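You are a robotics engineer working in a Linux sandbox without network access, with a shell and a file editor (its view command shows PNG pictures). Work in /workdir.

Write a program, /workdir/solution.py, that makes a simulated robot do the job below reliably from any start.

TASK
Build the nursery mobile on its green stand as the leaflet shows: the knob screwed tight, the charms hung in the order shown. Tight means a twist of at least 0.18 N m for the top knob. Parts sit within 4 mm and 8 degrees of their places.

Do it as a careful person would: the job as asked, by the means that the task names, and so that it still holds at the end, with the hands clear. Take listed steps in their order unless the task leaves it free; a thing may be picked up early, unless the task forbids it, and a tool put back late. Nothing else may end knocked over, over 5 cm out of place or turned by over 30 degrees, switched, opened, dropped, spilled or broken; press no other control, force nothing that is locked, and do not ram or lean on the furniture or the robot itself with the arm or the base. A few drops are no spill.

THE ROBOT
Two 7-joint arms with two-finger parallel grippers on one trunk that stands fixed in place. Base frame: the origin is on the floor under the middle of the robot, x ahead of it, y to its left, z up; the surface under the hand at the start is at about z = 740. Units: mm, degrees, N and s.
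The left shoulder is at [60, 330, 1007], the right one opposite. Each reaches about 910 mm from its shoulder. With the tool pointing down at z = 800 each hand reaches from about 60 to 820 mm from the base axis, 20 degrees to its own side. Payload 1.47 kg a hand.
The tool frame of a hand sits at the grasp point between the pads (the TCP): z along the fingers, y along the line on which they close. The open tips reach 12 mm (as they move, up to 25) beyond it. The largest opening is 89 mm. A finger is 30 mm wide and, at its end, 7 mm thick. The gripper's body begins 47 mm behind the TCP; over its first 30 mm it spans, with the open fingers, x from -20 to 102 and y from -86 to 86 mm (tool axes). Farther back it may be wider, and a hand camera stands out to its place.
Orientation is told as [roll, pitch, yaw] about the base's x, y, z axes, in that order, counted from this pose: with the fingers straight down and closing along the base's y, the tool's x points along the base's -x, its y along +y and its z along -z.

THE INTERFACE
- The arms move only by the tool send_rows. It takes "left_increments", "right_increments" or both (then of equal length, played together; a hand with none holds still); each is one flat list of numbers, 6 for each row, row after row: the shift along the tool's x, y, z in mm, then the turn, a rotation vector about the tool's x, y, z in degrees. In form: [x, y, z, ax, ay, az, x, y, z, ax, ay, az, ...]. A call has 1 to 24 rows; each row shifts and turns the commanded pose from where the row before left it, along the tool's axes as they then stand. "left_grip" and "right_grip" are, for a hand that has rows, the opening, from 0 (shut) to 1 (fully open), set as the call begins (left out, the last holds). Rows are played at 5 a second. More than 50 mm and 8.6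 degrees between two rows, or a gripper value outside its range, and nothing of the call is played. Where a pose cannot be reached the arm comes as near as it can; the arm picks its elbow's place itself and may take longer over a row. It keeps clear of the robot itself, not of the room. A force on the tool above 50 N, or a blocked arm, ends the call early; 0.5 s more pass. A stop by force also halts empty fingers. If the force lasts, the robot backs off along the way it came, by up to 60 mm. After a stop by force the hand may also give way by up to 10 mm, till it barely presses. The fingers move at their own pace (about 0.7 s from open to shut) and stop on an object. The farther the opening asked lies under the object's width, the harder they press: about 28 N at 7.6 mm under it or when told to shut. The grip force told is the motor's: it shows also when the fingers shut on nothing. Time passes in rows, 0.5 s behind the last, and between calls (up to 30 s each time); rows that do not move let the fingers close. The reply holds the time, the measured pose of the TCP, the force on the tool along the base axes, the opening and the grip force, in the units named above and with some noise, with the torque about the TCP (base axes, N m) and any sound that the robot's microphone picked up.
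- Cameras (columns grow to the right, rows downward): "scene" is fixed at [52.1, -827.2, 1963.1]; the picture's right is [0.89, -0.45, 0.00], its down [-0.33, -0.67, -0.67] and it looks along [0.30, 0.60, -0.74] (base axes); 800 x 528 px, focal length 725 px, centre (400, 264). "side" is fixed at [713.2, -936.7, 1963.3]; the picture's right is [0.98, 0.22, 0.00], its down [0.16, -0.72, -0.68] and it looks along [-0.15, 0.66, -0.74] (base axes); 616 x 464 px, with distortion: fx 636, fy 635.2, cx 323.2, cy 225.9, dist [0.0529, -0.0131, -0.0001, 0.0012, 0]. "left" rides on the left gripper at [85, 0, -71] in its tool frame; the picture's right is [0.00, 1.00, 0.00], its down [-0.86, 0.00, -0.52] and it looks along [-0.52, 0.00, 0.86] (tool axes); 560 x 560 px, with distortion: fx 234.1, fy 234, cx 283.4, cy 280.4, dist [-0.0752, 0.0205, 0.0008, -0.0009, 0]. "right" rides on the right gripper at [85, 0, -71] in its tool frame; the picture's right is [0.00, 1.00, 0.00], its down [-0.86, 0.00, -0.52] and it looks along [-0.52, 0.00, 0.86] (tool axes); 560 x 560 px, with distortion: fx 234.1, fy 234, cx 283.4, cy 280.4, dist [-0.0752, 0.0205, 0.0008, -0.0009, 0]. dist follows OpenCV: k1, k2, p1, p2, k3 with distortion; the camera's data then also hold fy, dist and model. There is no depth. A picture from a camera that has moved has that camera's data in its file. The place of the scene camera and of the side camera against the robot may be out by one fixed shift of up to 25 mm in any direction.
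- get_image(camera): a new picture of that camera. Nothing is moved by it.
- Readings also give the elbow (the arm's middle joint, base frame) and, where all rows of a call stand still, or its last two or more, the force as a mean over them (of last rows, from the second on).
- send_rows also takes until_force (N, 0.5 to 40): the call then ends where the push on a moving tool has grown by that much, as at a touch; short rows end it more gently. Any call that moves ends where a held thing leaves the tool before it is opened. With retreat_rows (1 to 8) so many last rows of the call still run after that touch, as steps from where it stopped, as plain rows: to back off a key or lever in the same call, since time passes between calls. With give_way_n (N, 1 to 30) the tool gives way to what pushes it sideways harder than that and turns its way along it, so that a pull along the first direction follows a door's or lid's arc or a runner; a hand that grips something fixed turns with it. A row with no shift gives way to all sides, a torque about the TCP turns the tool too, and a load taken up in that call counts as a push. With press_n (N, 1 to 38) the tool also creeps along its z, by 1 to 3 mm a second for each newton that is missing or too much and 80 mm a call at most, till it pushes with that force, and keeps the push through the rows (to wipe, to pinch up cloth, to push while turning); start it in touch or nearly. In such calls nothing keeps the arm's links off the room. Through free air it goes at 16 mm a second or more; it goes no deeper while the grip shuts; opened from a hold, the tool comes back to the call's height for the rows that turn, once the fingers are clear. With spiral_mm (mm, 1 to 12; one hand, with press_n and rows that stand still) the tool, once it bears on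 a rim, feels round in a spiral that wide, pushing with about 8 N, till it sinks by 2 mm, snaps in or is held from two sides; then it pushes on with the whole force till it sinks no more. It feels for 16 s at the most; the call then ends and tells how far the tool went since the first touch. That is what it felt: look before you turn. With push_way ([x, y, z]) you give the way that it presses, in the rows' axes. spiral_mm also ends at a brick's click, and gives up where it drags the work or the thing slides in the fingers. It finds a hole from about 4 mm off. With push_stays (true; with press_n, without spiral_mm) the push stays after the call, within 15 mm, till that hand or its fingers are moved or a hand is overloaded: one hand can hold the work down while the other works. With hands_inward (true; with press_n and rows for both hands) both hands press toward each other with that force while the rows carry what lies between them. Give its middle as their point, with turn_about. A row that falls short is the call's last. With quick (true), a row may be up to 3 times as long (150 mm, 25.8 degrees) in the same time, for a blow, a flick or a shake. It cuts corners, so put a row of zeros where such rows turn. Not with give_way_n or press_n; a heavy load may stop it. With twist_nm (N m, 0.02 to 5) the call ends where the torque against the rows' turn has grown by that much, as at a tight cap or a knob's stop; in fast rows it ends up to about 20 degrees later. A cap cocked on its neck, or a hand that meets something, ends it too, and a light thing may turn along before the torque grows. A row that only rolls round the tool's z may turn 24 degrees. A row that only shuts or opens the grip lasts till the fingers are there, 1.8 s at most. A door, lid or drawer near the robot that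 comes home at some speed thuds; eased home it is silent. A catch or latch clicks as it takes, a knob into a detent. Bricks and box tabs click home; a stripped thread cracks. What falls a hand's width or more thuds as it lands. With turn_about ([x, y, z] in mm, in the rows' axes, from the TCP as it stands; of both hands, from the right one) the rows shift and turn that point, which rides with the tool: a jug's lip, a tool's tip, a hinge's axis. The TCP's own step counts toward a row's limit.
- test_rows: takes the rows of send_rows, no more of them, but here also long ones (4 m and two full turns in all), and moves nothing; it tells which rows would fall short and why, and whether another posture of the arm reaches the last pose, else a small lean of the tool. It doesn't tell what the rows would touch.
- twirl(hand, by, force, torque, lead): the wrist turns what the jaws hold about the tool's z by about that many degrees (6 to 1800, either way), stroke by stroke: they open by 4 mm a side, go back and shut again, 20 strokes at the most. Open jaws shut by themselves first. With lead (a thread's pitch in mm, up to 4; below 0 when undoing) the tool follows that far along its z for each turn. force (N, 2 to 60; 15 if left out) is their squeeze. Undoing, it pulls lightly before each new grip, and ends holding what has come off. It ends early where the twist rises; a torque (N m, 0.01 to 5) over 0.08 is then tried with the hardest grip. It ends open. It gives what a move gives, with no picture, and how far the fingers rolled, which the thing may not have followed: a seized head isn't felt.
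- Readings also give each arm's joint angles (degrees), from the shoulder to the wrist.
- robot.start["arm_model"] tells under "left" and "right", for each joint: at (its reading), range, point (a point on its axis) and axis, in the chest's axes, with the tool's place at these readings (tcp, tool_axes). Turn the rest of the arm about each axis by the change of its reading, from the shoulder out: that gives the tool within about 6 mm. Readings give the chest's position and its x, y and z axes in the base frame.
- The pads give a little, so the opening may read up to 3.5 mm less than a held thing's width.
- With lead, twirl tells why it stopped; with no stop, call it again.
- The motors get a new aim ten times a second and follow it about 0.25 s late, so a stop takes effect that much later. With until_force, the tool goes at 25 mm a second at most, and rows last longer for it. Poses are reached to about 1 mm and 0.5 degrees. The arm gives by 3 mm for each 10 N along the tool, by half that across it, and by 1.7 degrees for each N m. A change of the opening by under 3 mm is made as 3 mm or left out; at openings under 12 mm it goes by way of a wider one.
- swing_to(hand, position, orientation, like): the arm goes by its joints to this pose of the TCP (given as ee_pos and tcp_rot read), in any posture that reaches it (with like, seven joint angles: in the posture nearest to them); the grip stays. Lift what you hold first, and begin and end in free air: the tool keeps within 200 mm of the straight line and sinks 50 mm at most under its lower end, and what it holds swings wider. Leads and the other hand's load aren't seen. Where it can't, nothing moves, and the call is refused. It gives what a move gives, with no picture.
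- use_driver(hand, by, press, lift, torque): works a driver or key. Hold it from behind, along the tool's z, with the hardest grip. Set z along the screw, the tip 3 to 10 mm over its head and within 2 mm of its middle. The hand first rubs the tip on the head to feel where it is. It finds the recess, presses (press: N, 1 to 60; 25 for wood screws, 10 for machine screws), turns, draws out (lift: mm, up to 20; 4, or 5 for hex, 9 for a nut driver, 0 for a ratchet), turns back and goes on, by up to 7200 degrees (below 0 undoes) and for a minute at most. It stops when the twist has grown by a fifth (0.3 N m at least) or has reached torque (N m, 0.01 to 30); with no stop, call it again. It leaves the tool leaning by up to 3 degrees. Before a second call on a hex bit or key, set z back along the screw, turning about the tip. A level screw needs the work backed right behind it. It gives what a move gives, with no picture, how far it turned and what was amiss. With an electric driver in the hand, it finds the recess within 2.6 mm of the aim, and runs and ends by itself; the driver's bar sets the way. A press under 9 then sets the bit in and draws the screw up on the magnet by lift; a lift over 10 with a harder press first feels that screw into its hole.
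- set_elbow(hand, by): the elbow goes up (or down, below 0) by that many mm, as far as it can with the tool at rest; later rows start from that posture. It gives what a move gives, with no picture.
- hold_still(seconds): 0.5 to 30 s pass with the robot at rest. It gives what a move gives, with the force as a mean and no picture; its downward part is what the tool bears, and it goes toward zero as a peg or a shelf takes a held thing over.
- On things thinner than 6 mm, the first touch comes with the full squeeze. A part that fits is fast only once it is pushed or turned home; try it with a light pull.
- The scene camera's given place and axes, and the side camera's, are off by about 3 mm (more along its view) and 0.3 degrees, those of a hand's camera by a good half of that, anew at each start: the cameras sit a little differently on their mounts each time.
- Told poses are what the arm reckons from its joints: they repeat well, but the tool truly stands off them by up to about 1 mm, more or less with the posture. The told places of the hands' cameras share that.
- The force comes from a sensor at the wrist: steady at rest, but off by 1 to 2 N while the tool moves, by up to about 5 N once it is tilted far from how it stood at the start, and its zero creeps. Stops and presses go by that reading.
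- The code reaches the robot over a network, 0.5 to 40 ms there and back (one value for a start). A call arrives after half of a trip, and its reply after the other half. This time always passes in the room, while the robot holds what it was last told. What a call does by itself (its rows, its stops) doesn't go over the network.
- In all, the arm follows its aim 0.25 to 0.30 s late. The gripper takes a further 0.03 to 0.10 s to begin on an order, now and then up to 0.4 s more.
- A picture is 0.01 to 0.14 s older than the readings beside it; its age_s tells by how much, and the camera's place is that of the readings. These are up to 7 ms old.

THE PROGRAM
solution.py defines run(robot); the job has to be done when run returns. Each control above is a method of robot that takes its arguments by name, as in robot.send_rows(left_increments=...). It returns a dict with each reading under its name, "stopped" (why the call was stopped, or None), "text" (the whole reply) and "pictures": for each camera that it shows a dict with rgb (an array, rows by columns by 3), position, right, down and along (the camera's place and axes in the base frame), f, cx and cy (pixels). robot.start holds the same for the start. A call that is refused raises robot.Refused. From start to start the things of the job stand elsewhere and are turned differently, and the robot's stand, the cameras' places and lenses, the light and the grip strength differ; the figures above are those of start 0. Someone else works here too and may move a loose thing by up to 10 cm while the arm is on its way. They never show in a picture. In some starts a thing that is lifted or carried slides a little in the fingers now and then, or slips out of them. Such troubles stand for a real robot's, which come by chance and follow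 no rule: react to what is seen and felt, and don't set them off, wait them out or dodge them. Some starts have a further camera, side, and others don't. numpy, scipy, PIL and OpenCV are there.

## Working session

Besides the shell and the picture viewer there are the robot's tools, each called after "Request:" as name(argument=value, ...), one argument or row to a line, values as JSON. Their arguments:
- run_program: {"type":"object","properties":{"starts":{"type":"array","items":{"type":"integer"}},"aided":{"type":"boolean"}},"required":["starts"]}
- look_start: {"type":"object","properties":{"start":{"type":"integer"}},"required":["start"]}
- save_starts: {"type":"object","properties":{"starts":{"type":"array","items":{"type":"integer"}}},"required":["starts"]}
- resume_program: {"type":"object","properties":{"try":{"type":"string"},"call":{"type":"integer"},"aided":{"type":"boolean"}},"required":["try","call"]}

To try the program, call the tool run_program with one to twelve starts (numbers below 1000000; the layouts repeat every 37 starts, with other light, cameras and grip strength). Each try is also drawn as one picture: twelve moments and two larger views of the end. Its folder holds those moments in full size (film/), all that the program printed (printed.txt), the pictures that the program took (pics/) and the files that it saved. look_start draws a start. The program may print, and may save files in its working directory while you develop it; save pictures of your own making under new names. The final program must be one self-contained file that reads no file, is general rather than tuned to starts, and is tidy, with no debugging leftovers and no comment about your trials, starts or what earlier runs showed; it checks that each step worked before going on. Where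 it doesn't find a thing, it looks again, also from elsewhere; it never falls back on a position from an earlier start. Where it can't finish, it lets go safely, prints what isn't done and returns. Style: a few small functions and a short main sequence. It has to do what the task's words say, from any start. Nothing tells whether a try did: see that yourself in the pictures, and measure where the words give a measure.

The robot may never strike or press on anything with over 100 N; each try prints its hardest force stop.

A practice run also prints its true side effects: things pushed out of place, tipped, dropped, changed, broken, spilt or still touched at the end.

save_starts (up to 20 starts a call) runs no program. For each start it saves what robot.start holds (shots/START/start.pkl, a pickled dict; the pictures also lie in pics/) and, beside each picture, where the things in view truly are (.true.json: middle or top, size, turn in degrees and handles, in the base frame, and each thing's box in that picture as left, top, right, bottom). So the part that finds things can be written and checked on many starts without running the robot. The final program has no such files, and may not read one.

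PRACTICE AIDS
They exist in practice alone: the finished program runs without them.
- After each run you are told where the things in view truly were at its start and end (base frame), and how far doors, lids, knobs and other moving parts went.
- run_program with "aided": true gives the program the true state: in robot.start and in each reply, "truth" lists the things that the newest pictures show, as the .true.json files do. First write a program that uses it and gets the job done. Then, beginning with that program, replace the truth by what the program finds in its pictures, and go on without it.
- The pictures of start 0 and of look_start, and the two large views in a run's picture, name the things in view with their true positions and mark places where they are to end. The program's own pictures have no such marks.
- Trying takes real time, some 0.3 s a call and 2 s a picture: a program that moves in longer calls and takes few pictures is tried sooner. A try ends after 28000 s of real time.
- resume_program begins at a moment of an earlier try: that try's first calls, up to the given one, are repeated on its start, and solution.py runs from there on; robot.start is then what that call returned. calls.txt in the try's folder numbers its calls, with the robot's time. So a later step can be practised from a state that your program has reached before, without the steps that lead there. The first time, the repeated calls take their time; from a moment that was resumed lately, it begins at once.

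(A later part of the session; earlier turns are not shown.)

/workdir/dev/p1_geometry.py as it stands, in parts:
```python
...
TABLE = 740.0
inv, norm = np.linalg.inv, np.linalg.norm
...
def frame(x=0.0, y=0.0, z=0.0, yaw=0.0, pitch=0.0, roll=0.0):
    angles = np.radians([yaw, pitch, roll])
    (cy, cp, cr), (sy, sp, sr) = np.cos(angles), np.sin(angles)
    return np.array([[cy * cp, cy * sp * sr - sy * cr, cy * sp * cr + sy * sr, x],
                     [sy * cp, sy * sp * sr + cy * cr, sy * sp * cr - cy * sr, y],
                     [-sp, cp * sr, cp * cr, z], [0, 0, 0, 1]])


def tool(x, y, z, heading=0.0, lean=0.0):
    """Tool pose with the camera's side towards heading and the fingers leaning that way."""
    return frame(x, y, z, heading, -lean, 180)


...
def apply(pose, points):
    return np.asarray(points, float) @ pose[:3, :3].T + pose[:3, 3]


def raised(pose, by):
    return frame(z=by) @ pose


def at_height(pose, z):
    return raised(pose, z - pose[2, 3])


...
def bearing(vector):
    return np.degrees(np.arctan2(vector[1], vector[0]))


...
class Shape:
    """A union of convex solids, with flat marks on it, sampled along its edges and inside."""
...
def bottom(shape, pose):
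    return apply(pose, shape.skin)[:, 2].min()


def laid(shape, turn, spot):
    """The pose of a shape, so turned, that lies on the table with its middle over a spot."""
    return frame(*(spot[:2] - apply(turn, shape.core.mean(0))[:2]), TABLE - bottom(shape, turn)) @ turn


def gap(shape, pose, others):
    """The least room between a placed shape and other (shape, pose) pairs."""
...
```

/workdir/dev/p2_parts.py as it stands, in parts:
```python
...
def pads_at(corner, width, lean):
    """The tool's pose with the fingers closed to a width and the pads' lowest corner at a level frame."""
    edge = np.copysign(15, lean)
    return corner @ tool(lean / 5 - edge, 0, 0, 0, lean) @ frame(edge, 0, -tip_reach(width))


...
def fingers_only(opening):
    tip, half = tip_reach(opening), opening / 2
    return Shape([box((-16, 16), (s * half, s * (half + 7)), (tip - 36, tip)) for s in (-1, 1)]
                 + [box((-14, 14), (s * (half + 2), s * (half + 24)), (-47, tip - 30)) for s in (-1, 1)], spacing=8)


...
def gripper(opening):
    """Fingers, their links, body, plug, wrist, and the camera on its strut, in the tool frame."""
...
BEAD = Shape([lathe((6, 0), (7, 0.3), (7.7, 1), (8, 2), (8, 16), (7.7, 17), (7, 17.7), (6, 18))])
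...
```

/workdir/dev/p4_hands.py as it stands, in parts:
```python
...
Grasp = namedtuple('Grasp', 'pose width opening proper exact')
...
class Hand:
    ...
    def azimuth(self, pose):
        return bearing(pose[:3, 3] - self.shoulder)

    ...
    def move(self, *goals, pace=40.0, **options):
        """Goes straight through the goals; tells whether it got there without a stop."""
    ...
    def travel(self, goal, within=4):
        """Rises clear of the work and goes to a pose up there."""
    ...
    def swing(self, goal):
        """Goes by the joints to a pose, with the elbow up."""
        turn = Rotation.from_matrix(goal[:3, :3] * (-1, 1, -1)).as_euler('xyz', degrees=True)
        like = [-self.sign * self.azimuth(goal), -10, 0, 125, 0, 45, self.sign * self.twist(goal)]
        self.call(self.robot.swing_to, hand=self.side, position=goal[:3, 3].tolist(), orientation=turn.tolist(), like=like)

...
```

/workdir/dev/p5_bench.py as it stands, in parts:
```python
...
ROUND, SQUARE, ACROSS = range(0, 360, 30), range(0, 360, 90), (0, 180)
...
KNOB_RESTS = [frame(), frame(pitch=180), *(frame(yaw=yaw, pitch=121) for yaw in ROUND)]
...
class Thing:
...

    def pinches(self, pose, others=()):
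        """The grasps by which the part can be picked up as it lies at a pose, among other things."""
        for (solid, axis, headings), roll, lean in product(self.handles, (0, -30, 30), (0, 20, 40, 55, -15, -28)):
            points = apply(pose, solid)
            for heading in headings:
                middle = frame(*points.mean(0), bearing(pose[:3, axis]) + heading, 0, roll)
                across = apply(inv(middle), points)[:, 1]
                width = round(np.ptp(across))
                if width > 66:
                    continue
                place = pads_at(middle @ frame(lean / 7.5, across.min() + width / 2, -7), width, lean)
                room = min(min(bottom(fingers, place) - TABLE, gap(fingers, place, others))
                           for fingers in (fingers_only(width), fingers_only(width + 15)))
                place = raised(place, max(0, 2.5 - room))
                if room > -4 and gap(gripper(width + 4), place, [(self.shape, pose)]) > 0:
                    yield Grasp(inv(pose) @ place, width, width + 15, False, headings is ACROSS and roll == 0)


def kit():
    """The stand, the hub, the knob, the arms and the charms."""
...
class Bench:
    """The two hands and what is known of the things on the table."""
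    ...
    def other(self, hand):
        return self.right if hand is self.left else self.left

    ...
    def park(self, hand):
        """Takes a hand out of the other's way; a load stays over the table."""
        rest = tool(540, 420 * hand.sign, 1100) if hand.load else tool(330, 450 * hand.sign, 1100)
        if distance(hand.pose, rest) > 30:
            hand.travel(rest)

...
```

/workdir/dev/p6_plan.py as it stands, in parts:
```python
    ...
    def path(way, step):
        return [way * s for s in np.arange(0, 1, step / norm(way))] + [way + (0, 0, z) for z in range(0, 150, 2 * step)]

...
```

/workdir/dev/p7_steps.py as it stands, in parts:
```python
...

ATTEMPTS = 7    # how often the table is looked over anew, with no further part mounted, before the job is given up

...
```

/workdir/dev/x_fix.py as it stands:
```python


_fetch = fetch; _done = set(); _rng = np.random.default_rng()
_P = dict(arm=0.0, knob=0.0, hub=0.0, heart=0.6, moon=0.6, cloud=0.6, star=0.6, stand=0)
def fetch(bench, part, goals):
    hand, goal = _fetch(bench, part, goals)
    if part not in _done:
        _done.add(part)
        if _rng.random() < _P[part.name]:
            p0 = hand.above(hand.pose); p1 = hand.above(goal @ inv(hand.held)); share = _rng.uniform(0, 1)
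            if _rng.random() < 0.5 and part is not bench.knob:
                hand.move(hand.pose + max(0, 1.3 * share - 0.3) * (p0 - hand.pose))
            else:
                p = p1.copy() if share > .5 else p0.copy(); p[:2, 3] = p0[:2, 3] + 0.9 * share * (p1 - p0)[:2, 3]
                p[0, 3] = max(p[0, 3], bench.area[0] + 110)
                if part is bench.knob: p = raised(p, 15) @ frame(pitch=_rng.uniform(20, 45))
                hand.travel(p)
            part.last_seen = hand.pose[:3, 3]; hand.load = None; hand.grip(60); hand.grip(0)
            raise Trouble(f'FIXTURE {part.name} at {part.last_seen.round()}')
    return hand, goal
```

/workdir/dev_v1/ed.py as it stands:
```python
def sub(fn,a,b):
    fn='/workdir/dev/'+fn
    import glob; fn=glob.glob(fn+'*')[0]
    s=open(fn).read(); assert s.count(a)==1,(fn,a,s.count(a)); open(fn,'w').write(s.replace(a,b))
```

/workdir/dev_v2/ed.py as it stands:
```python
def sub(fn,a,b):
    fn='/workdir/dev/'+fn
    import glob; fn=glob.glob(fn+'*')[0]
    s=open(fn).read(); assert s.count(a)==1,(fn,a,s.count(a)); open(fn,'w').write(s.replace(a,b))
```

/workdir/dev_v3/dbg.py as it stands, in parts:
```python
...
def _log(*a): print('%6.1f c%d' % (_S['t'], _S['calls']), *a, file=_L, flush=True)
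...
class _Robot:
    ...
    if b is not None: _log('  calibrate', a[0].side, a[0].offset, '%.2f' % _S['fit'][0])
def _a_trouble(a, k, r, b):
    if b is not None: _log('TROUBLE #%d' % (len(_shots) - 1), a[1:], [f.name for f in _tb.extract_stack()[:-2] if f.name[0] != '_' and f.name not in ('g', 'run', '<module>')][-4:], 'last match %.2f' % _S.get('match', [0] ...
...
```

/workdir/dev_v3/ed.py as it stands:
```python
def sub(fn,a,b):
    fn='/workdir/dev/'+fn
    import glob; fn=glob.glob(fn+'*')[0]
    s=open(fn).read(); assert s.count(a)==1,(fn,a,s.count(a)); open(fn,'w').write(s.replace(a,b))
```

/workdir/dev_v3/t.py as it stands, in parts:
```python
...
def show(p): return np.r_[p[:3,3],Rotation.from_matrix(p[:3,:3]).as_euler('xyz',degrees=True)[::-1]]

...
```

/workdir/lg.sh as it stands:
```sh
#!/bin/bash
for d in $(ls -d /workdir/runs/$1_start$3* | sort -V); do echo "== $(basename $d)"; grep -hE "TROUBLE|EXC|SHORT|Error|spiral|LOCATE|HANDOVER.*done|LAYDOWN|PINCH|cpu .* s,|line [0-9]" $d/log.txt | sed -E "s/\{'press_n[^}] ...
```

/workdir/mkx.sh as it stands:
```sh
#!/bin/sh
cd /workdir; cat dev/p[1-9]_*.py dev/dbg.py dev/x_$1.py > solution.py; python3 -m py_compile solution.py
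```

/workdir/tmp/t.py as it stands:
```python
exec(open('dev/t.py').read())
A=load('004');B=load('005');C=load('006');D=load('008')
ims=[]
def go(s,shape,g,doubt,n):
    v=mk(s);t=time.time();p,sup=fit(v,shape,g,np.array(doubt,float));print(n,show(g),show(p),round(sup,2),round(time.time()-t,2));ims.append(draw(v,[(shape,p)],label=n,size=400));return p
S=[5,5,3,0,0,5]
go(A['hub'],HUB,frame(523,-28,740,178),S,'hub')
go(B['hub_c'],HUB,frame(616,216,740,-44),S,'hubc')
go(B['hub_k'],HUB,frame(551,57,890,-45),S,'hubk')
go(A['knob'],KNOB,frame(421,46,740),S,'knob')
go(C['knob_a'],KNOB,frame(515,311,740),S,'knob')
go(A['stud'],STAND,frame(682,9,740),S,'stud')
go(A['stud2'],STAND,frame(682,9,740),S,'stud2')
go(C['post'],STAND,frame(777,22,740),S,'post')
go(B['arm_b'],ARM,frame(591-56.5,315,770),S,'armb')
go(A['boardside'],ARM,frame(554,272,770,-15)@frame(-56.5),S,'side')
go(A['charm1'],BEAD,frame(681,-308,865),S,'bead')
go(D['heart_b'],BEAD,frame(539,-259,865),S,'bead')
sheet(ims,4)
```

View /workdir/tmp/a.png

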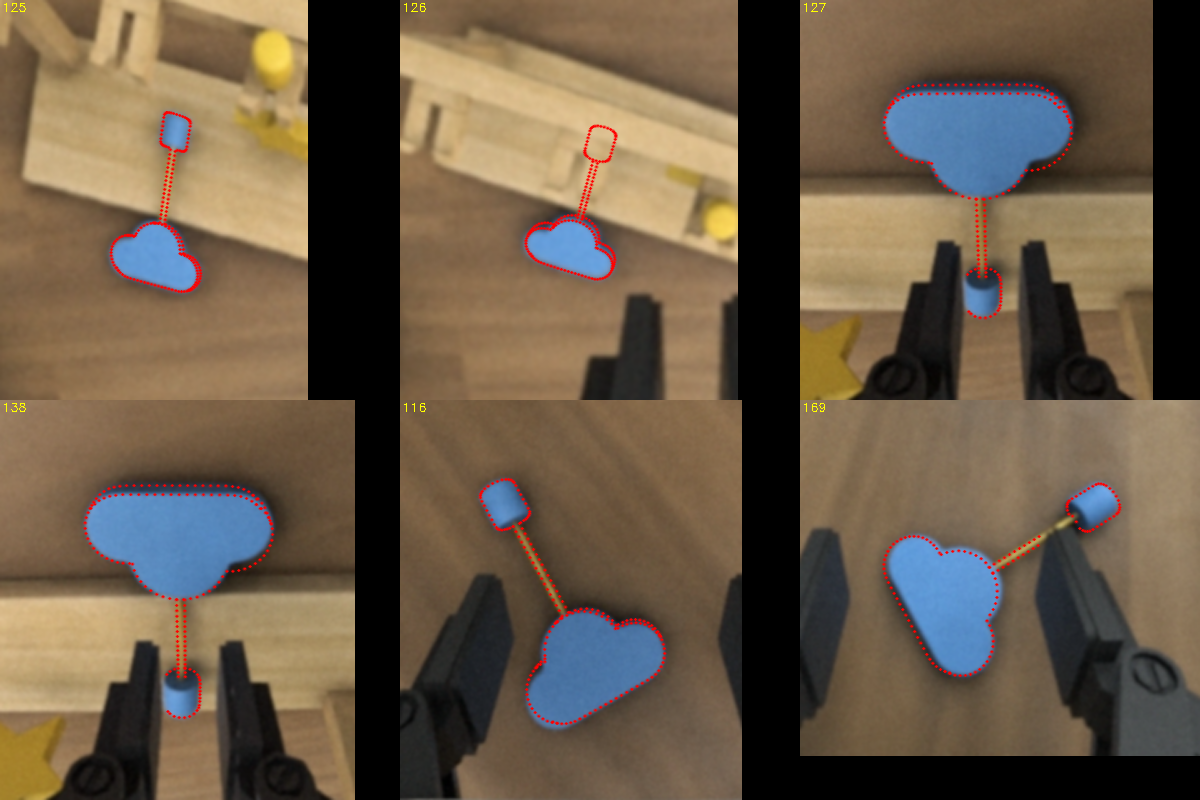

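```bash
cd /workdir; cat > tmp/m21.py <<'E'
exec(open('/workdir/dev/t.py').read())
stand,hub,knob,arms,charms=kit()
c=charms[2]
for pitch in (86,79):
    pose=laid(c.shape,frame(pitch=pitch),np.zeros(2))
    plate=Shape(c.shape.solids[2:])
    for g in c.pinches(pose):
        p=pose@g.pose
        if g.width==3 and g.exact:
            f=fingers_only(3)
            print(pitch,show(p).round(),'bead %.1f plate %.1f'%(gap(f,p,[(BEAD,pose)]),gap(f,p,[(plate,pose)])))
E
python3 tmp/m21.py
```

```text
86 [ 34.   0. 767.   0.   0. 180.] bead 4.5 plate 7.8
86 [ 34.   0. 767. 180.   0. 180.] bead 4.5 plate 7.8
86 [ 37.   0. 771. 180. -20. 180.] bead 6.1 plate 4.2
86 [ 28.   0. 772.   0. -40. 180.] bead 4.1 plate 8.8
86 [ 40.   0. 772. 180. -40. 180.] bead 5.0 plate 9.8
86 [ 26.   0. 770.   0. -55. 180.] bead 6.7 plate 9.0
86 [ 42.   0. 770. 180. -55. 180.] bead 1.8 plate 10.7
86 [ 36.   0. 771.   0.  15. 180.] bead 5.9 plate 3.6
86 [ 32.   0. 771. 180.  15. 180.] bead 0.9 plate 10.2
86 [ 38.   0. 772.   0.  28. 180.] bead 6.1 plate 6.6
86 [ 30.   0. 772. 180.  28. 180.] bead 0.5 plate 11.5
79 [ 34.   0. 774.   0.   0. 180.] bead 3.5 plate 7.0
79 [ 34.   0. 774. 180.   0. 180.] bead 3.5 plate 7.0
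79 [ 31.   0. 777.   0. -20. 180.] bead -0.1 plate 11.5
79 [ 36.   0. 777. 180. -20. 180.] bead 3.5 plate 5.0
79 [ 28.   0. 777.   0. -40. 180.] bead 0.1 plate 9.4
79 [ 40.   0. 777. 180. -40. 180.] bead 1.4 plate 9.8
79 [ 26.   0. 775.   0. -55. 180.] bead 3.0 plate 9.7
79 [ 36.   0. 777.   0.  15. 180.] bead 3.7 plate 4.0
79 [ 32.   0. 777. 180.  15. 180.] bead 1.2 plate 11.0
79 [ 38.   0. 778.   0.  28. 180.] bead 2.9 plate 7.4
```

```bash
cd /workdir; python3 - <<'E'
import sys; sys.path.insert(0,'dev')
from ed import sub
sub('p5','''        for (solid, axis, headings), roll, lean in product(self.handles, (0, -30, 30), (0, 20, 40, 55, -15, -28)):
            points = apply(pose, solid)
            for heading in headings:
                middle = frame(*points.mean(0), bearing(pose[:3, axis]) + heading, 0, roll)
                across = apply(inv(middle), points)[:, 1]
                width = round(np.ptp(across))
                if width > 66:
                    continue
                place = pads_at(middle @ frame(lean / 7.5, across.min() + width / 2, -7), width, lean)
                room = min(min(bottom(fingers, place) - TABLE, gap(fingers, place, others))
                           for fingers in (fingers_only(width), fingers_only(width + 15)))
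                place = raised(place, max(0, 2.5 - room))
                if room > -4 and gap(gripper(width + 4), place, [(self.shape, pose)]) > 0:
                    yield Grasp(inv(pose) @ place, width, width + 15, False, headings is ACROSS and roll == 0)
''','''        own = [(self.shape, pose)]
        for (middle, width, exact), lean in product(self.chords(pose), (0, 20, 40, 55, -15, -28)):
            place = max((pads_at(middle @ frame(lean / 7.5 + slide, 0, -7), width, lean) for slide in (0, 3, -3)),
                        key=lambda place: round(gap(fingers_only(width + 8), place, own)))
            room = min(min(bottom(fingers, place) - TABLE, gap(fingers, place, others))
                       for fingers in (fingers_only(width), fingers_only(width + 15)))
            place = raised(place, max(0, 2.5 - room))
            if room > -4 and gap(gripper(width + 4), place, own) > 0.5:
                yield Grasp(inv(pose) @ place, width, width + 15, False, exact)
''')
sub('p5','''    def pinches(self, pose, others=()):
''','''    def chords(self, pose):
        """The (middle, width, exact) of lines across the handles whose two ends face each other."""
        for (solid, axis, headings), roll in product(self.handles, (0, -30, 30)):
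            points = apply(pose, solid)
            for heading in headings:
                middle = frame(*points.mean(0), bearing(pose[:3, axis]) + heading, 0, roll)
                along, across, _ = apply(inv(middle), points).T
                ends = [along[abs(across - y) < 1.5] for y in (across.min(), across.max())]
                first, last, width = max(map(min, ends)), min(map(max, ends)), round(np.ptp(across))
                if width <= 66 and first - last < width / 5:
                    yield middle @ frame((first + last) / 2, across.min() + width / 2), width, headings is ACROSS and roll == 0

    def pinches(self, pose, others=()):
''')
sub('p7',"ATTEMPTS = 7 ","ATTEMPTS = 10 ")
E
sed -i 's/^def _a_trouble(a, k, r, b):/&\n    if b is not None and "did not close" in a[1]: _log("  OPENINGS", _S["bench"].left.opening, _S["bench"].right.opening)/' dev/dbg.py
cat > tmp/m21.py <<'E'
exec(open('/workdir/dev/t.py').read())
stand,hub,knob,arms,charms=kit()
for c in charms:
  for pitch in (86,79):
    pose=laid(c.shape,frame(pitch=pitch),np.zeros(2))
    plate=Shape(c.shape.solids[2:]); t=time.time(); P=list(c.pinches(pose)); t=time.time()-t
    f=fingers_only(3)
    print(c.name,pitch,'%d pinches %.1fs'%(len(P),t),['%.0f/%.0f'%(gap(f,pose@g.pose,[(BEAD,pose)]),gap(f,pose@g.pose,[(plate,pose)])) for g in P if g.width==3 and g.exact], sorted({g.width for g in P if g.width>16}))
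for part,poses in ((hub,[frame(),frame(pitch=90)]),(knob,KNOB_RESTS[:3]),(arms[0],[frame(roll=90),frame(roll=180),frame(pitch=8)])):
    for p in poses:
        P=list(part.pinches(laid(part.shape,p,np.zeros(2)))); print(part.name,len(P),sum(g.exact for g in P),sorted({g.width for g in P}))
E
python3 tmp/m21.py; python3 tmp/m9.py 2>&1 | tail -12 | cut -c1-200
```

```text
heart 86 84 pinches 0.7s ['5/9', '2/9', '6/8', '6/9', '6/5', '6/6', '5/9', '6/4', '5/9', '3/9', '3/9', '2/10'] [49, 52]
heart 79 107 pinches 0.4s ['3/8', '3/10', '2/9', '5/8', '4/4', '6/6', '3/8', '4/6', '3/10', '4/9', '1/11'] [17, 49, 52]
moon 86 80 pinches 0.4s ['5/4', '3/4', '6/5', '6/4', '6/2', '6/4', '5/4', '3/4', '5/7', '3/7', '4/4', '2/4'] [38, 47, 50]
moon 79 95 pinches 0.3s ['3/4', '3/4', '2/6', '5/5', '4/2', '6/6', '3/4', '4/4', '3/5', '4/4', '1/5'] [17, 38, 47, 50]
cloud 86 68 pinches 0.5s ['5/8', '2/8', '6/9', '7/9', '6/4', '6/7', '5/8', '6/4', '5/10', '4/8', '3/7', '2/9'] [46, 47, 54, 56, 60]
cloud 79 83 pinches 0.4s ['3/7', '3/9', '2/9', '5/7', '4/4', '6/6', '3/7', '4/5', '3/10', '4/8', '1/9'] [17, 55, 57, 60]
star 86 60 pinches 0.3s ['5/1', '2/2', '6/3', '6/4', '6/1', '6/4', '5/1', '6/1', '5/4', '3/3', '3/1', '2/3'] [55]
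star 79 83 pinches 0.3s ['3/1', '3/2', '2/3', '5/4', '4/1', '6/3', '3/1', '4/2', '3/4', '4/1', '1/3'] [17, 55]
hub 36 36 [56]
hub 60 36 [22, 47, 56]
knob 8 8 [50]
knob 36 12 [47, 50]
knob 36 12 [50]
arm 47 20 [8, 13]
arm 36 36 [12, 24]
arm 60 36 [12, 15, 24]
018_start41 in rack [   4.  289. -116. -152.   81.   83.] stand [609.  40. 740.  16.] part [541.  -7. 749.]
   -8 reach 0.9 right w39 head 119 lean 55 access 9.8 [(8, 'stand'), (14, 'rack')]
   -6 reach 0.2 right w48 head -91 lean 28 access 1.5 [(6, 'arm'), (7, 'rack')]
   -4 reach 0.3 right w39 head 119 lean 40 access 8.8 [(4, 'arm'), (7, 'stand')]
   -3 reach 0.1 right w50 head 59 lean 20 access 2.0 [(3, 'hub'), (4, 'arm')]
   without mobile: right 3 True 0
017_start46 in rack [  47.  109. -108.  129.   87.   77.] stand [622.  59. 740.  21.] part [ 625. -137.  757.]
   3 reach 0.6 left w49 head -15 lean 55 access inf [(-3, 'cloud'), (11, 'rack')]
   3 reach 0.6 right w49 head -15 lean 55 access inf [(-3, 'cloud'), (11, 'rack')]
   4 reach 0.2 left w49 head -15 lean 40 access inf [(-4, 'cloud'), (5, 'rack')]
   4 reach 0.2 right w49 head -15 lean 40 access inf [(-4, 'cloud'), (5, 'rack')]
   without mobile: none
```

```bash
cd /workdir; python3 - <<'E'
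import sys; sys.path.insert(0,'dev')
from ed import sub
sub('p5',"abs(across - y) < 1.5]","abs(across - y) < 0.7]")
sub('p5',"first - last < width / 5","first - last < width / 7")
E
python3 tmp/m21.py | sed -E "s/\['.*'\]//"; sed -i "s/^_P = .*/_P = dict(arm=0.25, knob=0.0, hub=0.0, heart=0.5, moon=0.5, cloud=0.5, star=0.5, stand=0)/" dev/x_fix.py; ./mkx.sh fix
```

```text
heart 86 60 pinches 0.6s  [49, 52]
heart 79 59 pinches 0.2s  [49, 52]
moon 86 61 pinches 0.3s  [38, 50]
moon 79 47 pinches 0.2s  [38, 50]
cloud 86 44 pinches 0.3s  [46, 47, 60]
cloud 79 35 pinches 0.2s  [60]
star 86 60 pinches 0.3s  [55]
star 79 59 pinches 0.2s  [55]
hub 36 36 [56]
hub 60 36 [22, 47, 56]
knob 8 8 [50]
knob 36 12 [47, 50]
knob 36 12 [50]
arm 47 20 [8, 13]
arm 36 36 [12, 24]
arm 36 36 [12, 24]
```

Request:
run_program(
  starts=[69,75,76,77,78,79],
  aided=true,
)

```text
start 69: the program ran to its end; ended at 1795 s after 1146 calls; force stops 0; side effects: mobile star on the floor; picture: runs/029_start69/film.png
truly, at the start (base frame, mm): mobile stand middle [660.0, -36.0, 835.0], turned 113.0 degrees; mobile hub middle [507.0, 129.0, 751.0], turned -26.0 degrees; mobile arm middle [637.0, 300.0, 766.0], turned 10.0 degrees; mobile arm middle [646.0, 251.0, 766.0], turned 10.0 degrees; mobile arm middle [655.0, 202.0, 766.0], turned 10.0 degrees; mobile arm middle [664.0, 153.0, 766.0], turned 10.0 degrees; star charm middle [659.0, -346.0, 828.0], turned -109.0 degrees; cloud charm middle [702.0, -221.0, 832.0], turned -109.0 degrees; moon charm middle [637.0, -408.0, 827.0], turned -109.0 degrees; heart charm middle [680.0, -283.0, 827.0], turned -109.0 degrees; top knob middle [507.0, -67.0, 756.0], turned 142.0 degrees; end knob middle [510.0, -776.0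, 761.0], turned 28.0 degrees; knob rest middle [510.0, -810.0, 747.0], turned -90.0 degrees; ribbon rod middle [625.0, -809.0, 766.0], turned 90.0 degrees
truly, at the end (base frame, mm): mobile stand middle [550.0, -39.0, 835.0], turned 111.0 degrees; mobile hub middle [549.0, -39.0, 901.0], turned -80.0 degrees; mobile arm middle [536.0, 34.0, 908.0], turned 101.0 degrees; mobile arm middle [623.0, -26.0, 908.0], turned 10.0 degrees; mobile arm middle [476.0, -53.0, 908.0], turned -169.0 degrees; mobile arm middle [563.0, -113.0, 908.0], turned -79.0 degrees; star charm middle [0.0, -493.0, 7.0], turned 33.0 degrees; cloud charm middle [667.0, -18.0, 887.0], turned -80.0 degrees; moon charm middle [527.0, 80.0, 882.0], turned -83.0 degrees; heart charm middle [432.0, -62.0, 882.0], turned 102.0 degrees; top knob middle [550.0, -39.0, 935.0], turned -59.0 degrees; charm stand middle [495.0, -279.0, 804.0], turned -108.0 degrees
FIXTURE arm at [628. 250. 973.]
the heart has slipped out of the fingers
the left hand met something at the heart
the star is not to be seen
the star is not to be seen
FIXTURE star at [ 520. -306. 1088.]
the star is not to be seen
the star is not to be seen
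the star is not to be seen
the star is not to be seen
the star is not to be seen
the star is not to be seen
the star is not to be seen
not done: the star is not in its place

start 75: the program ran to its end; ended at 1777 s after 1183 calls; force stops 0; side effects: none; picture: runs/029_start75/film.png
truly, at the start (base frame, mm): mobile stand middle [697.0, 13.0, 835.0], turned 97.0 degrees; mobile hub middle [485.0, 7.0, 751.0], turned -52.0 degrees; mobile arm middle [592.0, 301.0, 766.0], turned -4.0 degrees; mobile arm middle [589.0, 251.0, 766.0], turned -4.0 degrees; mobile arm middle [586.0, 201.0, 766.0], turned -4.0 degrees; mobile arm middle [582.0, 151.0, 766.0], turned -4.0 degrees; star charm middle [526.0, -296.0, 828.0], turned -64.0 degrees; cloud charm middle [469.0, -177.0, 832.0], turned -64.0 degrees; moon charm middle [554.0, -355.0, 827.0], turned -64.0 degrees; heart charm middle [497.0, -237.0, 827.0], turned -64.0 degrees; top knob middle [426.0, 240.0, 756.0], turned 24.0 degrees; parts board middle [589.0, 226.0, 755.0], turned -94.0 degrees; charm stand middle [503.0, -271.0, 804.0], turned -154.0 degrees; nursery mobile leaflet middle [920.0, 353.0, 873.0], turned -87.0 degrees
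truly, at the end (base frame, mm): mobile stand middle [615.0, 20.0, 835.0], turned 95.0 degrees; mobile hub middle [614.0, 19.0, 901.0], turned -76.0 degrees; mobile arm middle [596.0, 92.0, 908.0], turned 105.0 degrees; mobile arm middle [687.0, 38.0, 908.0], turned 15.0 degrees; mobile arm middle [542.0, 1.0, 908.0], turned -166.0 degrees; mobile arm middle [634.0, -53.0, 908.0], turned -74.0 degrees; star charm middle [498.0, -208.0, 873.0], turned 33.0 degrees; cloud charm middle [730.0, 50.0, 887.0], turned 105.0 degrees; moon charm middle [583.0, 136.0, 882.0], turned -74.0 degrees; heart charm middle [497.0, -9.0, 882.0], turned 107.0 degrees; top knob middle [615.0, 20.0, 935.0], turned 58.0 degrees; charm stand middle [502.0, -271.0, 804.0], turned -154.0 degrees
FIXTURE heart at [ 463. -254.  956.]
FIXTURE moon at [ 517. -373.  942.]
the moon is not where it should be
the cloud has slipped out of the fingers
FIXTURE star at [ 509. -288. 1088.]
the star is not where it should be
the star is not where it should be
the star is not where it should be
the star is not where it should be
the star is not where it should be
the star is not where it should be
the star is not where it should be
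the star is not where it should be
the star is not where it should be
not done: the star is not in its place

start 76: the program ran to its end; ended at 935 s after 577 calls; force stops 0; side effects: none; picture: runs/029_start76/film.png
truly, at the start (base frame, mm): mobile stand middle [731.0, -43.0, 835.0], turned 87.0 degrees; mobile hub middle [533.0, 97.0, 751.0], turned -97.0 degrees; mobile arm middle [462.0, 378.0, 766.0], turned 18.0 degrees; mobile arm middle [477.0, 331.0, 766.0], turned 18.0 degrees; mobile arm middle [493.0, 284.0, 766.0], turned 18.0 degrees; mobile arm middle [509.0, 236.0, 766.0], turned 18.0 degrees; star charm middle [550.0, -309.0, 828.0], turned -64.0 degrees; cloud charm middle [491.0, -191.0, 832.0], turned -64.0 degrees; moon charm middle [579.0, -368.0, 827.0], turned -64.0 degrees; heart charm middle [520.0, -250.0, 827.0], turned -64.0 degrees; top knob middle [451.0, 531.0, 756.0], turned 55.0 degrees; parts board middle [487.0, 308.0, 755.0], turned -72.0 degrees; charm stand middle [526.0, -284.0, 804.0], turned -154.0 degrees
truly, at the end (base frame, mm): mobile stand middle [442.0, 20.0, 835.0], turned 86.0 degrees; mobile hub middle [443.0, 20.0, 901.0], turned -175.0 degrees; mobile arm middle [436.0, 95.0, 908.0], turned 96.0 degrees; mobile arm middle [517.0, 28.0, 908.0], turned 7.0 degrees; mobile arm middle [368.0, 13.0, 908.0], turned -174.0 degrees; mobile arm middle [450.0, -54.0, 908.0], turned -84.0 degrees; star charm middle [454.0, -99.0, 883.0], turned -86.0 degrees; cloud charm middle [562.0, 33.0, 887.0], turned -84.0 degrees; moon charm middle [432.0, 141.0, 882.0], turned -85.0 degrees; heart charm middle [323.0, 9.0, 882.0], turned -84.0 degrees; top knob middle [442.0, 20.0, 935.0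], turned 44.0 degrees; parts board middle [487.0, 308.0, 755.0], turned -72.0 degrees; charm stand middle [529.0, -287.0, 804.0], turned -154.0 degrees
FIXTURE star at [ 490. -271. 1088.]

start 77: the program ran to its end; ended at 1496 s after 1074 calls; force stops 0; side effects: mobile heart is still touched; picture: runs/029_start77/film.png
truly, at the start (base frame, mm): mobile stand middle [682.0, 9.0, 835.0], turned 64.0 degrees; mobile hub middle [523.0, -28.0, 751.0], turned 178.0 degrees; mobile arm middle [591.0, 418.0, 766.0], turned -15.0 degrees; mobile arm middle [579.0, 369.0, 766.0], turned -15.0 degrees; mobile arm middle [566.0, 321.0, 766.0], turned -15.0 degrees; mobile arm middle [554.0, 272.0, 766.0], turned -15.0 degrees; star charm middle [648.0, -365.0, 828.0], turned -120.0 degrees; cloud charm middle [714.0, -250.0, 832.0], turned -120.0 degrees; moon charm middle [616.0, -422.0, 827.0], turned -120.0 degrees; heart charm middle [681.0, -308.0, 827.0], turned -120.0 degrees; top knob middle [421.0, 46.0, 756.0], turned 135.0 degrees; charm stand middle [656.0, -331.0, 804.0], turned 150.0 degrees; parts board middle [574.0, 345.0, 755.0], turned -105.0 degrees
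truly, at the end (base frame, mm): mobile stand middle [513.0, -160.0, 835.0], turned 65.0 degrees; mobile hub middle [514.0, -160.0, 901.0], turned -178.0 degrees; mobile arm middle [511.0, -85.0, 908.0], turned 93.0 degrees; mobile arm middle [588.0, -156.0, 908.0], turned 4.0 degrees; mobile arm middle [439.0, -163.0, 908.0], turned -177.0 degrees; mobile arm middle [517.0, -235.0, 908.0], turned -87.0 degrees; star charm middle [519.0, -278.0, 883.0], turned 93.0 degrees; cloud charm middle [633.0, -152.0, 887.0], turned -88.0 degrees; moon charm middle [508.0, -39.0, 882.0], turned -86.0 degrees; heart charm middle [495.0, -413.0, 1093.0], turned 125.0 degrees; top knob middle [513.0, -160.0, 935.0], turned 163.0 degrees; charm stand middle [656.0, -331.0, 804.0], turned 150.0 degrees; parts board middle [574.0, 345.0, 755.0], turned -105.0 degrees
the heart has slipped out of the fingers
FIXTURE heart at [ 643. -285.  921.]
no hand can get at the heart
the star has slipped out of the fingers
the right hand cannot reach its place
the right hand cannot reach its place
the right hand cannot reach its place
the right hand cannot reach its place
the right hand cannot reach its place
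the right hand cannot reach its place
the right hand cannot reach its place
the right hand cannot reach its place
the right hand cannot reach its place
the right hand cannot reach its place
not done: the heart is not in its place

start 78: the program ran to its end; ended at 1723 s after 1038 calls; force stops 0; side effects: none; picture: runs/029_start78/film.png
truly, at the start (base frame, mm): mobile stand middle [771.0, -148.0, 835.0], turned 59.0 degrees; mobile hub middle [599.0, -93.0, 751.0], turned -59.0 degrees; mobile arm middle [631.0, 396.0, 766.0], turned 8.0 degrees; mobile arm middle [638.0, 347.0, 766.0], turned 8.0 degrees; mobile arm middle [645.0, 297.0, 766.0], turned 8.0 degrees; mobile arm middle [652.0, 248.0, 766.0], turned 8.0 degrees; star charm middle [508.0, -329.0, 828.0], turned -95.0 degrees; cloud charm middle [520.0, -197.0, 832.0], turned -95.0 degrees; moon charm middle [503.0, -394.0, 827.0], turned -95.0 degrees; heart charm middle [514.0, -263.0, 827.0], turned -95.0 degrees; top knob middle [490.0, 323.0, 756.0], turned 77.0 degrees; parts board middle [643.0, 322.0, 755.0], turned -82.0 degrees; charm stand middle [501.0, -295.0, 804.0], turned 175.0 degrees
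truly, at the end (base frame, mm): mobile stand middle [605.0, 63.0, 835.0], turned 56.0 degrees; mobile hub middle [605.0, 63.0, 901.0], turned -160.0 degrees; mobile arm middle [579.0, 133.0, 908.0], turned 110.0 degrees; mobile arm middle [675.0, 89.0, 908.0], turned 21.0 degrees; mobile arm middle [535.0, 37.0, 908.0], turned -159.0 degrees; mobile arm middle [629.0, -8.0, 908.0], turned -71.0 degrees; star charm middle [643.0, -50.0, 883.0], turned 110.0 degrees; cloud charm middle [718.0, 104.0, 887.0], turned -69.0 degrees; moon charm middle [563.0, 176.0, 882.0], turned -69.0 degrees; heart charm middle [491.0, 21.0, 882.0], turned 111.0 degrees; top knob middle [605.0, 63.0, 935.0], turned 114.0 degrees; charm stand middle [501.0, -295.0, 804.0], turned 175.0 degrees
the stand is not where it should be
FIXTURE arm at [620. 344. 856.]
FIXTURE heart at [ 515.  -98. 1091.]
the heart is not where it should be
FIXTURE moon at [ 462. -391. 1019.]
FIXTURE star at [ 470. -326.  906.]

start 79: the program ran to its end; ended at 1320 s after 805 calls; force stops 0; side effects: none; picture: runs/029_start79/film.png
truly, at the start (base frame, mm): mobile stand middle [534.0, 127.0, 835.0], turned -86.0 degrees; mobile hub middle [414.0, 283.0, 751.0], turned 87.0 degrees; mobile arm middle [572.0, 505.0, 766.0], turned -8.0 degrees; mobile arm middle [565.0, 455.0, 766.0], turned -8.0 degrees; mobile arm middle [558.0, 406.0, 766.0], turned -8.0 degrees; mobile arm middle [551.0, 356.0, 766.0], turned -8.0 degrees; star charm middle [593.0, -221.0, 828.0], turned -97.0 degrees; cloud charm middle [609.0, -90.0, 832.0], turned -97.0 degrees; moon charm middle [584.0, -286.0, 827.0], turned -97.0 degrees; heart charm middle [601.0, -156.0, 827.0], turned -97.0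 degrees; top knob middle [398.0, 121.0, 756.0], turned -58.0 degrees; parts board middle [563.0, 430.0, 755.0], turned -98.0 degrees; charm stand middle [587.0, -187.0, 804.0], turned 173.0 degrees; nursery mobile leaflet middle [810.0, 441.0, 873.0], turned -88.0 degrees
truly, at the end (base frame, mm): mobile stand middle [533.0, 127.0, 835.0], turned -92.0 degrees; mobile hub middle [534.0, 127.0, 901.0], turned 19.0 degrees; mobile arm middle [510.0, 198.0, 908.0], turned 109.0 degrees; mobile arm middle [604.0, 151.0, 908.0], turned 20.0 degrees; mobile arm middle [463.0, 102.0, 908.0], turned -161.0 degrees; mobile arm middle [557.0, 56.0, 908.0], turned -72.0 degrees; star charm middle [571.0, 12.0, 883.0], turned -73.0 degrees; cloud charm middle [647.0, 166.0, 887.0], turned -71.0 degrees; moon charm middle [495.0, 240.0, 882.0], turned -71.0 degrees; heart charm middle [419.0, 87.0, 882.0], turned 110.0 degrees; top knob middle [533.0, 127.0, 935.0], turned -37.0 degrees; end knob middle [460.0, -626.0, 761.0], turned 28.0 degrees; parts board middle [563.0, 430.0, 755.0], turned -98.0 degrees; knob rest middle [460.0, -660.0, 747.0], turned -90.0 degrees
FIXTURE arm at [549. 456. 854.]
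FIXTURE heart at [ 464.  -17. 1091.]
```

```bash
cd /workdir; for d in runs/029_*; do echo "== $d"; grep -hE "TROUBLE|EXC|Error|OPENINGS|cpu .* s,|line [0-9]" $d/log.txt | sed -E "s/last match.*//; s/ +/ /g; s/^ ?[0-9.]+ c/c/; s/TROUBLE //; s/\['.*//" | cut -c1-110 | head -16; grep "not done" $d/printed.txt; done
```

```text
== runs/029_start69
c239 #37 ('FIXTURE arm at [628. 250. 973.]',) 
c446 #71 ('the heart has slipped out of the fingers',) 
c516 #84 ('the left hand met something at the heart',) 
c758 #119 ('the star is not to be seen',) 
c810 #133 ('the star is not to be seen',) 
c877 #148 ('FIXTURE star at [ 520. -306. 1088.]',) 
c918 #158 ('the star is not to be seen',) 
c956 #168 ('the star is not to be seen',) 
c993 #178 ('the star is not to be seen',) 
c1030 #188 ('the star is not to be seen',) 
c1066 #198 ('the star is not to be seen',) 
c1106 #208 ('the star is not to be seen',) 
c1144 #218 ('the star is not to be seen',) 
c1146 cpu 217 s, 219 pictures, elbow y 377
not done: the star is not in its place
== runs/029_start75
c327 #51 ('FIXTURE heart at [ 463. -254. 956.]',) 
c454 #69 ('FIXTURE moon at [ 517. -373. 942.]',) 
c500 #80 ('the moon is not where it should be',) 
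c722 #105 ('the cloud has slipped out of the fingers',) 
c724 #105 ('the left arm met something on its way',) 
c854 #123 ('FIXTURE star at [ 509. -288. 1088.]',) 
c884 #130 ('the star is not where it should be',) 
c922 #137 ('the star is not where it should be',) 
c958 #144 ('the star is not where it should be',) 
c993 #151 ('the star is not where it should be',) 
c1030 #158 ('the star is not where it should be',) 
c1065 #165 ('the star is not where it should be',) 
c1100 #172 ('the star is not where it should be',) 
c1136 #179 ('the star is not where it should be',) 
c1177 #186 ('the star is not where it should be',) 
c1183 cpu 162 s, 187 pictures, elbow y 530
not done: the star is not in its place
== runs/029_start76
c476 #69 ('FIXTURE star at [ 490. -271. 1088.]',) 
c577 cpu 74 s, 88 pictures, elbow y 431
== runs/029_start77
c350 #51 ('the heart has slipped out of the fingers',) 
c403 #58 ('FIXTURE heart at [ 643. -285. 921.]',) 
c445 #68 ('no hand can get at the heart',) 
c616 #94 ('the star has slipped out of the fingers',) 
c833 #124 ('the right hand cannot reach its place',) 
c834 #124 ('the right arm refuses: it found no way there; nothing moved',) 
c846 #124 ('the right hand cannot reach its place',) 
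c847 #124 ('the right arm refuses: it found no way there; nothing moved',) 
c852 #124 ('the right hand cannot reach its place',) 
c853 #124 ('the right arm refuses: it found no way there; nothing moved',) 
c858 #124 ('the right hand cannot reach its place',) 
c859 #124 ('the right arm refuses: it found no way there; nothing moved',) 
c864 #125 ('the right arm refuses: it found no way there; nothing moved',) 
c869 #126 ('the right arm refuses: it found no way there; nothing moved',) 
c875 #126 ('the right hand cannot reach its place',) 
c876 #126 ('the right arm refuses: it found no way there; nothing moved',) 
not done: the heart is not in its place
== runs/029_start78
c72 #14 ('the stand is not where it should be',) 
c285 #46 ('FIXTURE arm at [620. 344. 856.]',) 
c473 #77 ('FIXTURE heart at [ 515. -98. 1091.]',) 
c567 #93 ('the heart is not where it should be',) 
c683 #111 ('FIXTURE moon at [ 462. -391. 1019.]',) 
c861 #134 ('FIXTURE star at [ 470. -326. 906.]',) 
c1038 cpu 187 s, 162 pictures, elbow y 434
== runs/029_start79
c217 #33 ('FIXTURE arm at [549. 456. 854.]',) 
c434 #67 ('FIXTURE heart at [ 464. -17. 1091.]',) 
c805 cpu 146 s, 114 pictures, elbow y 437
```

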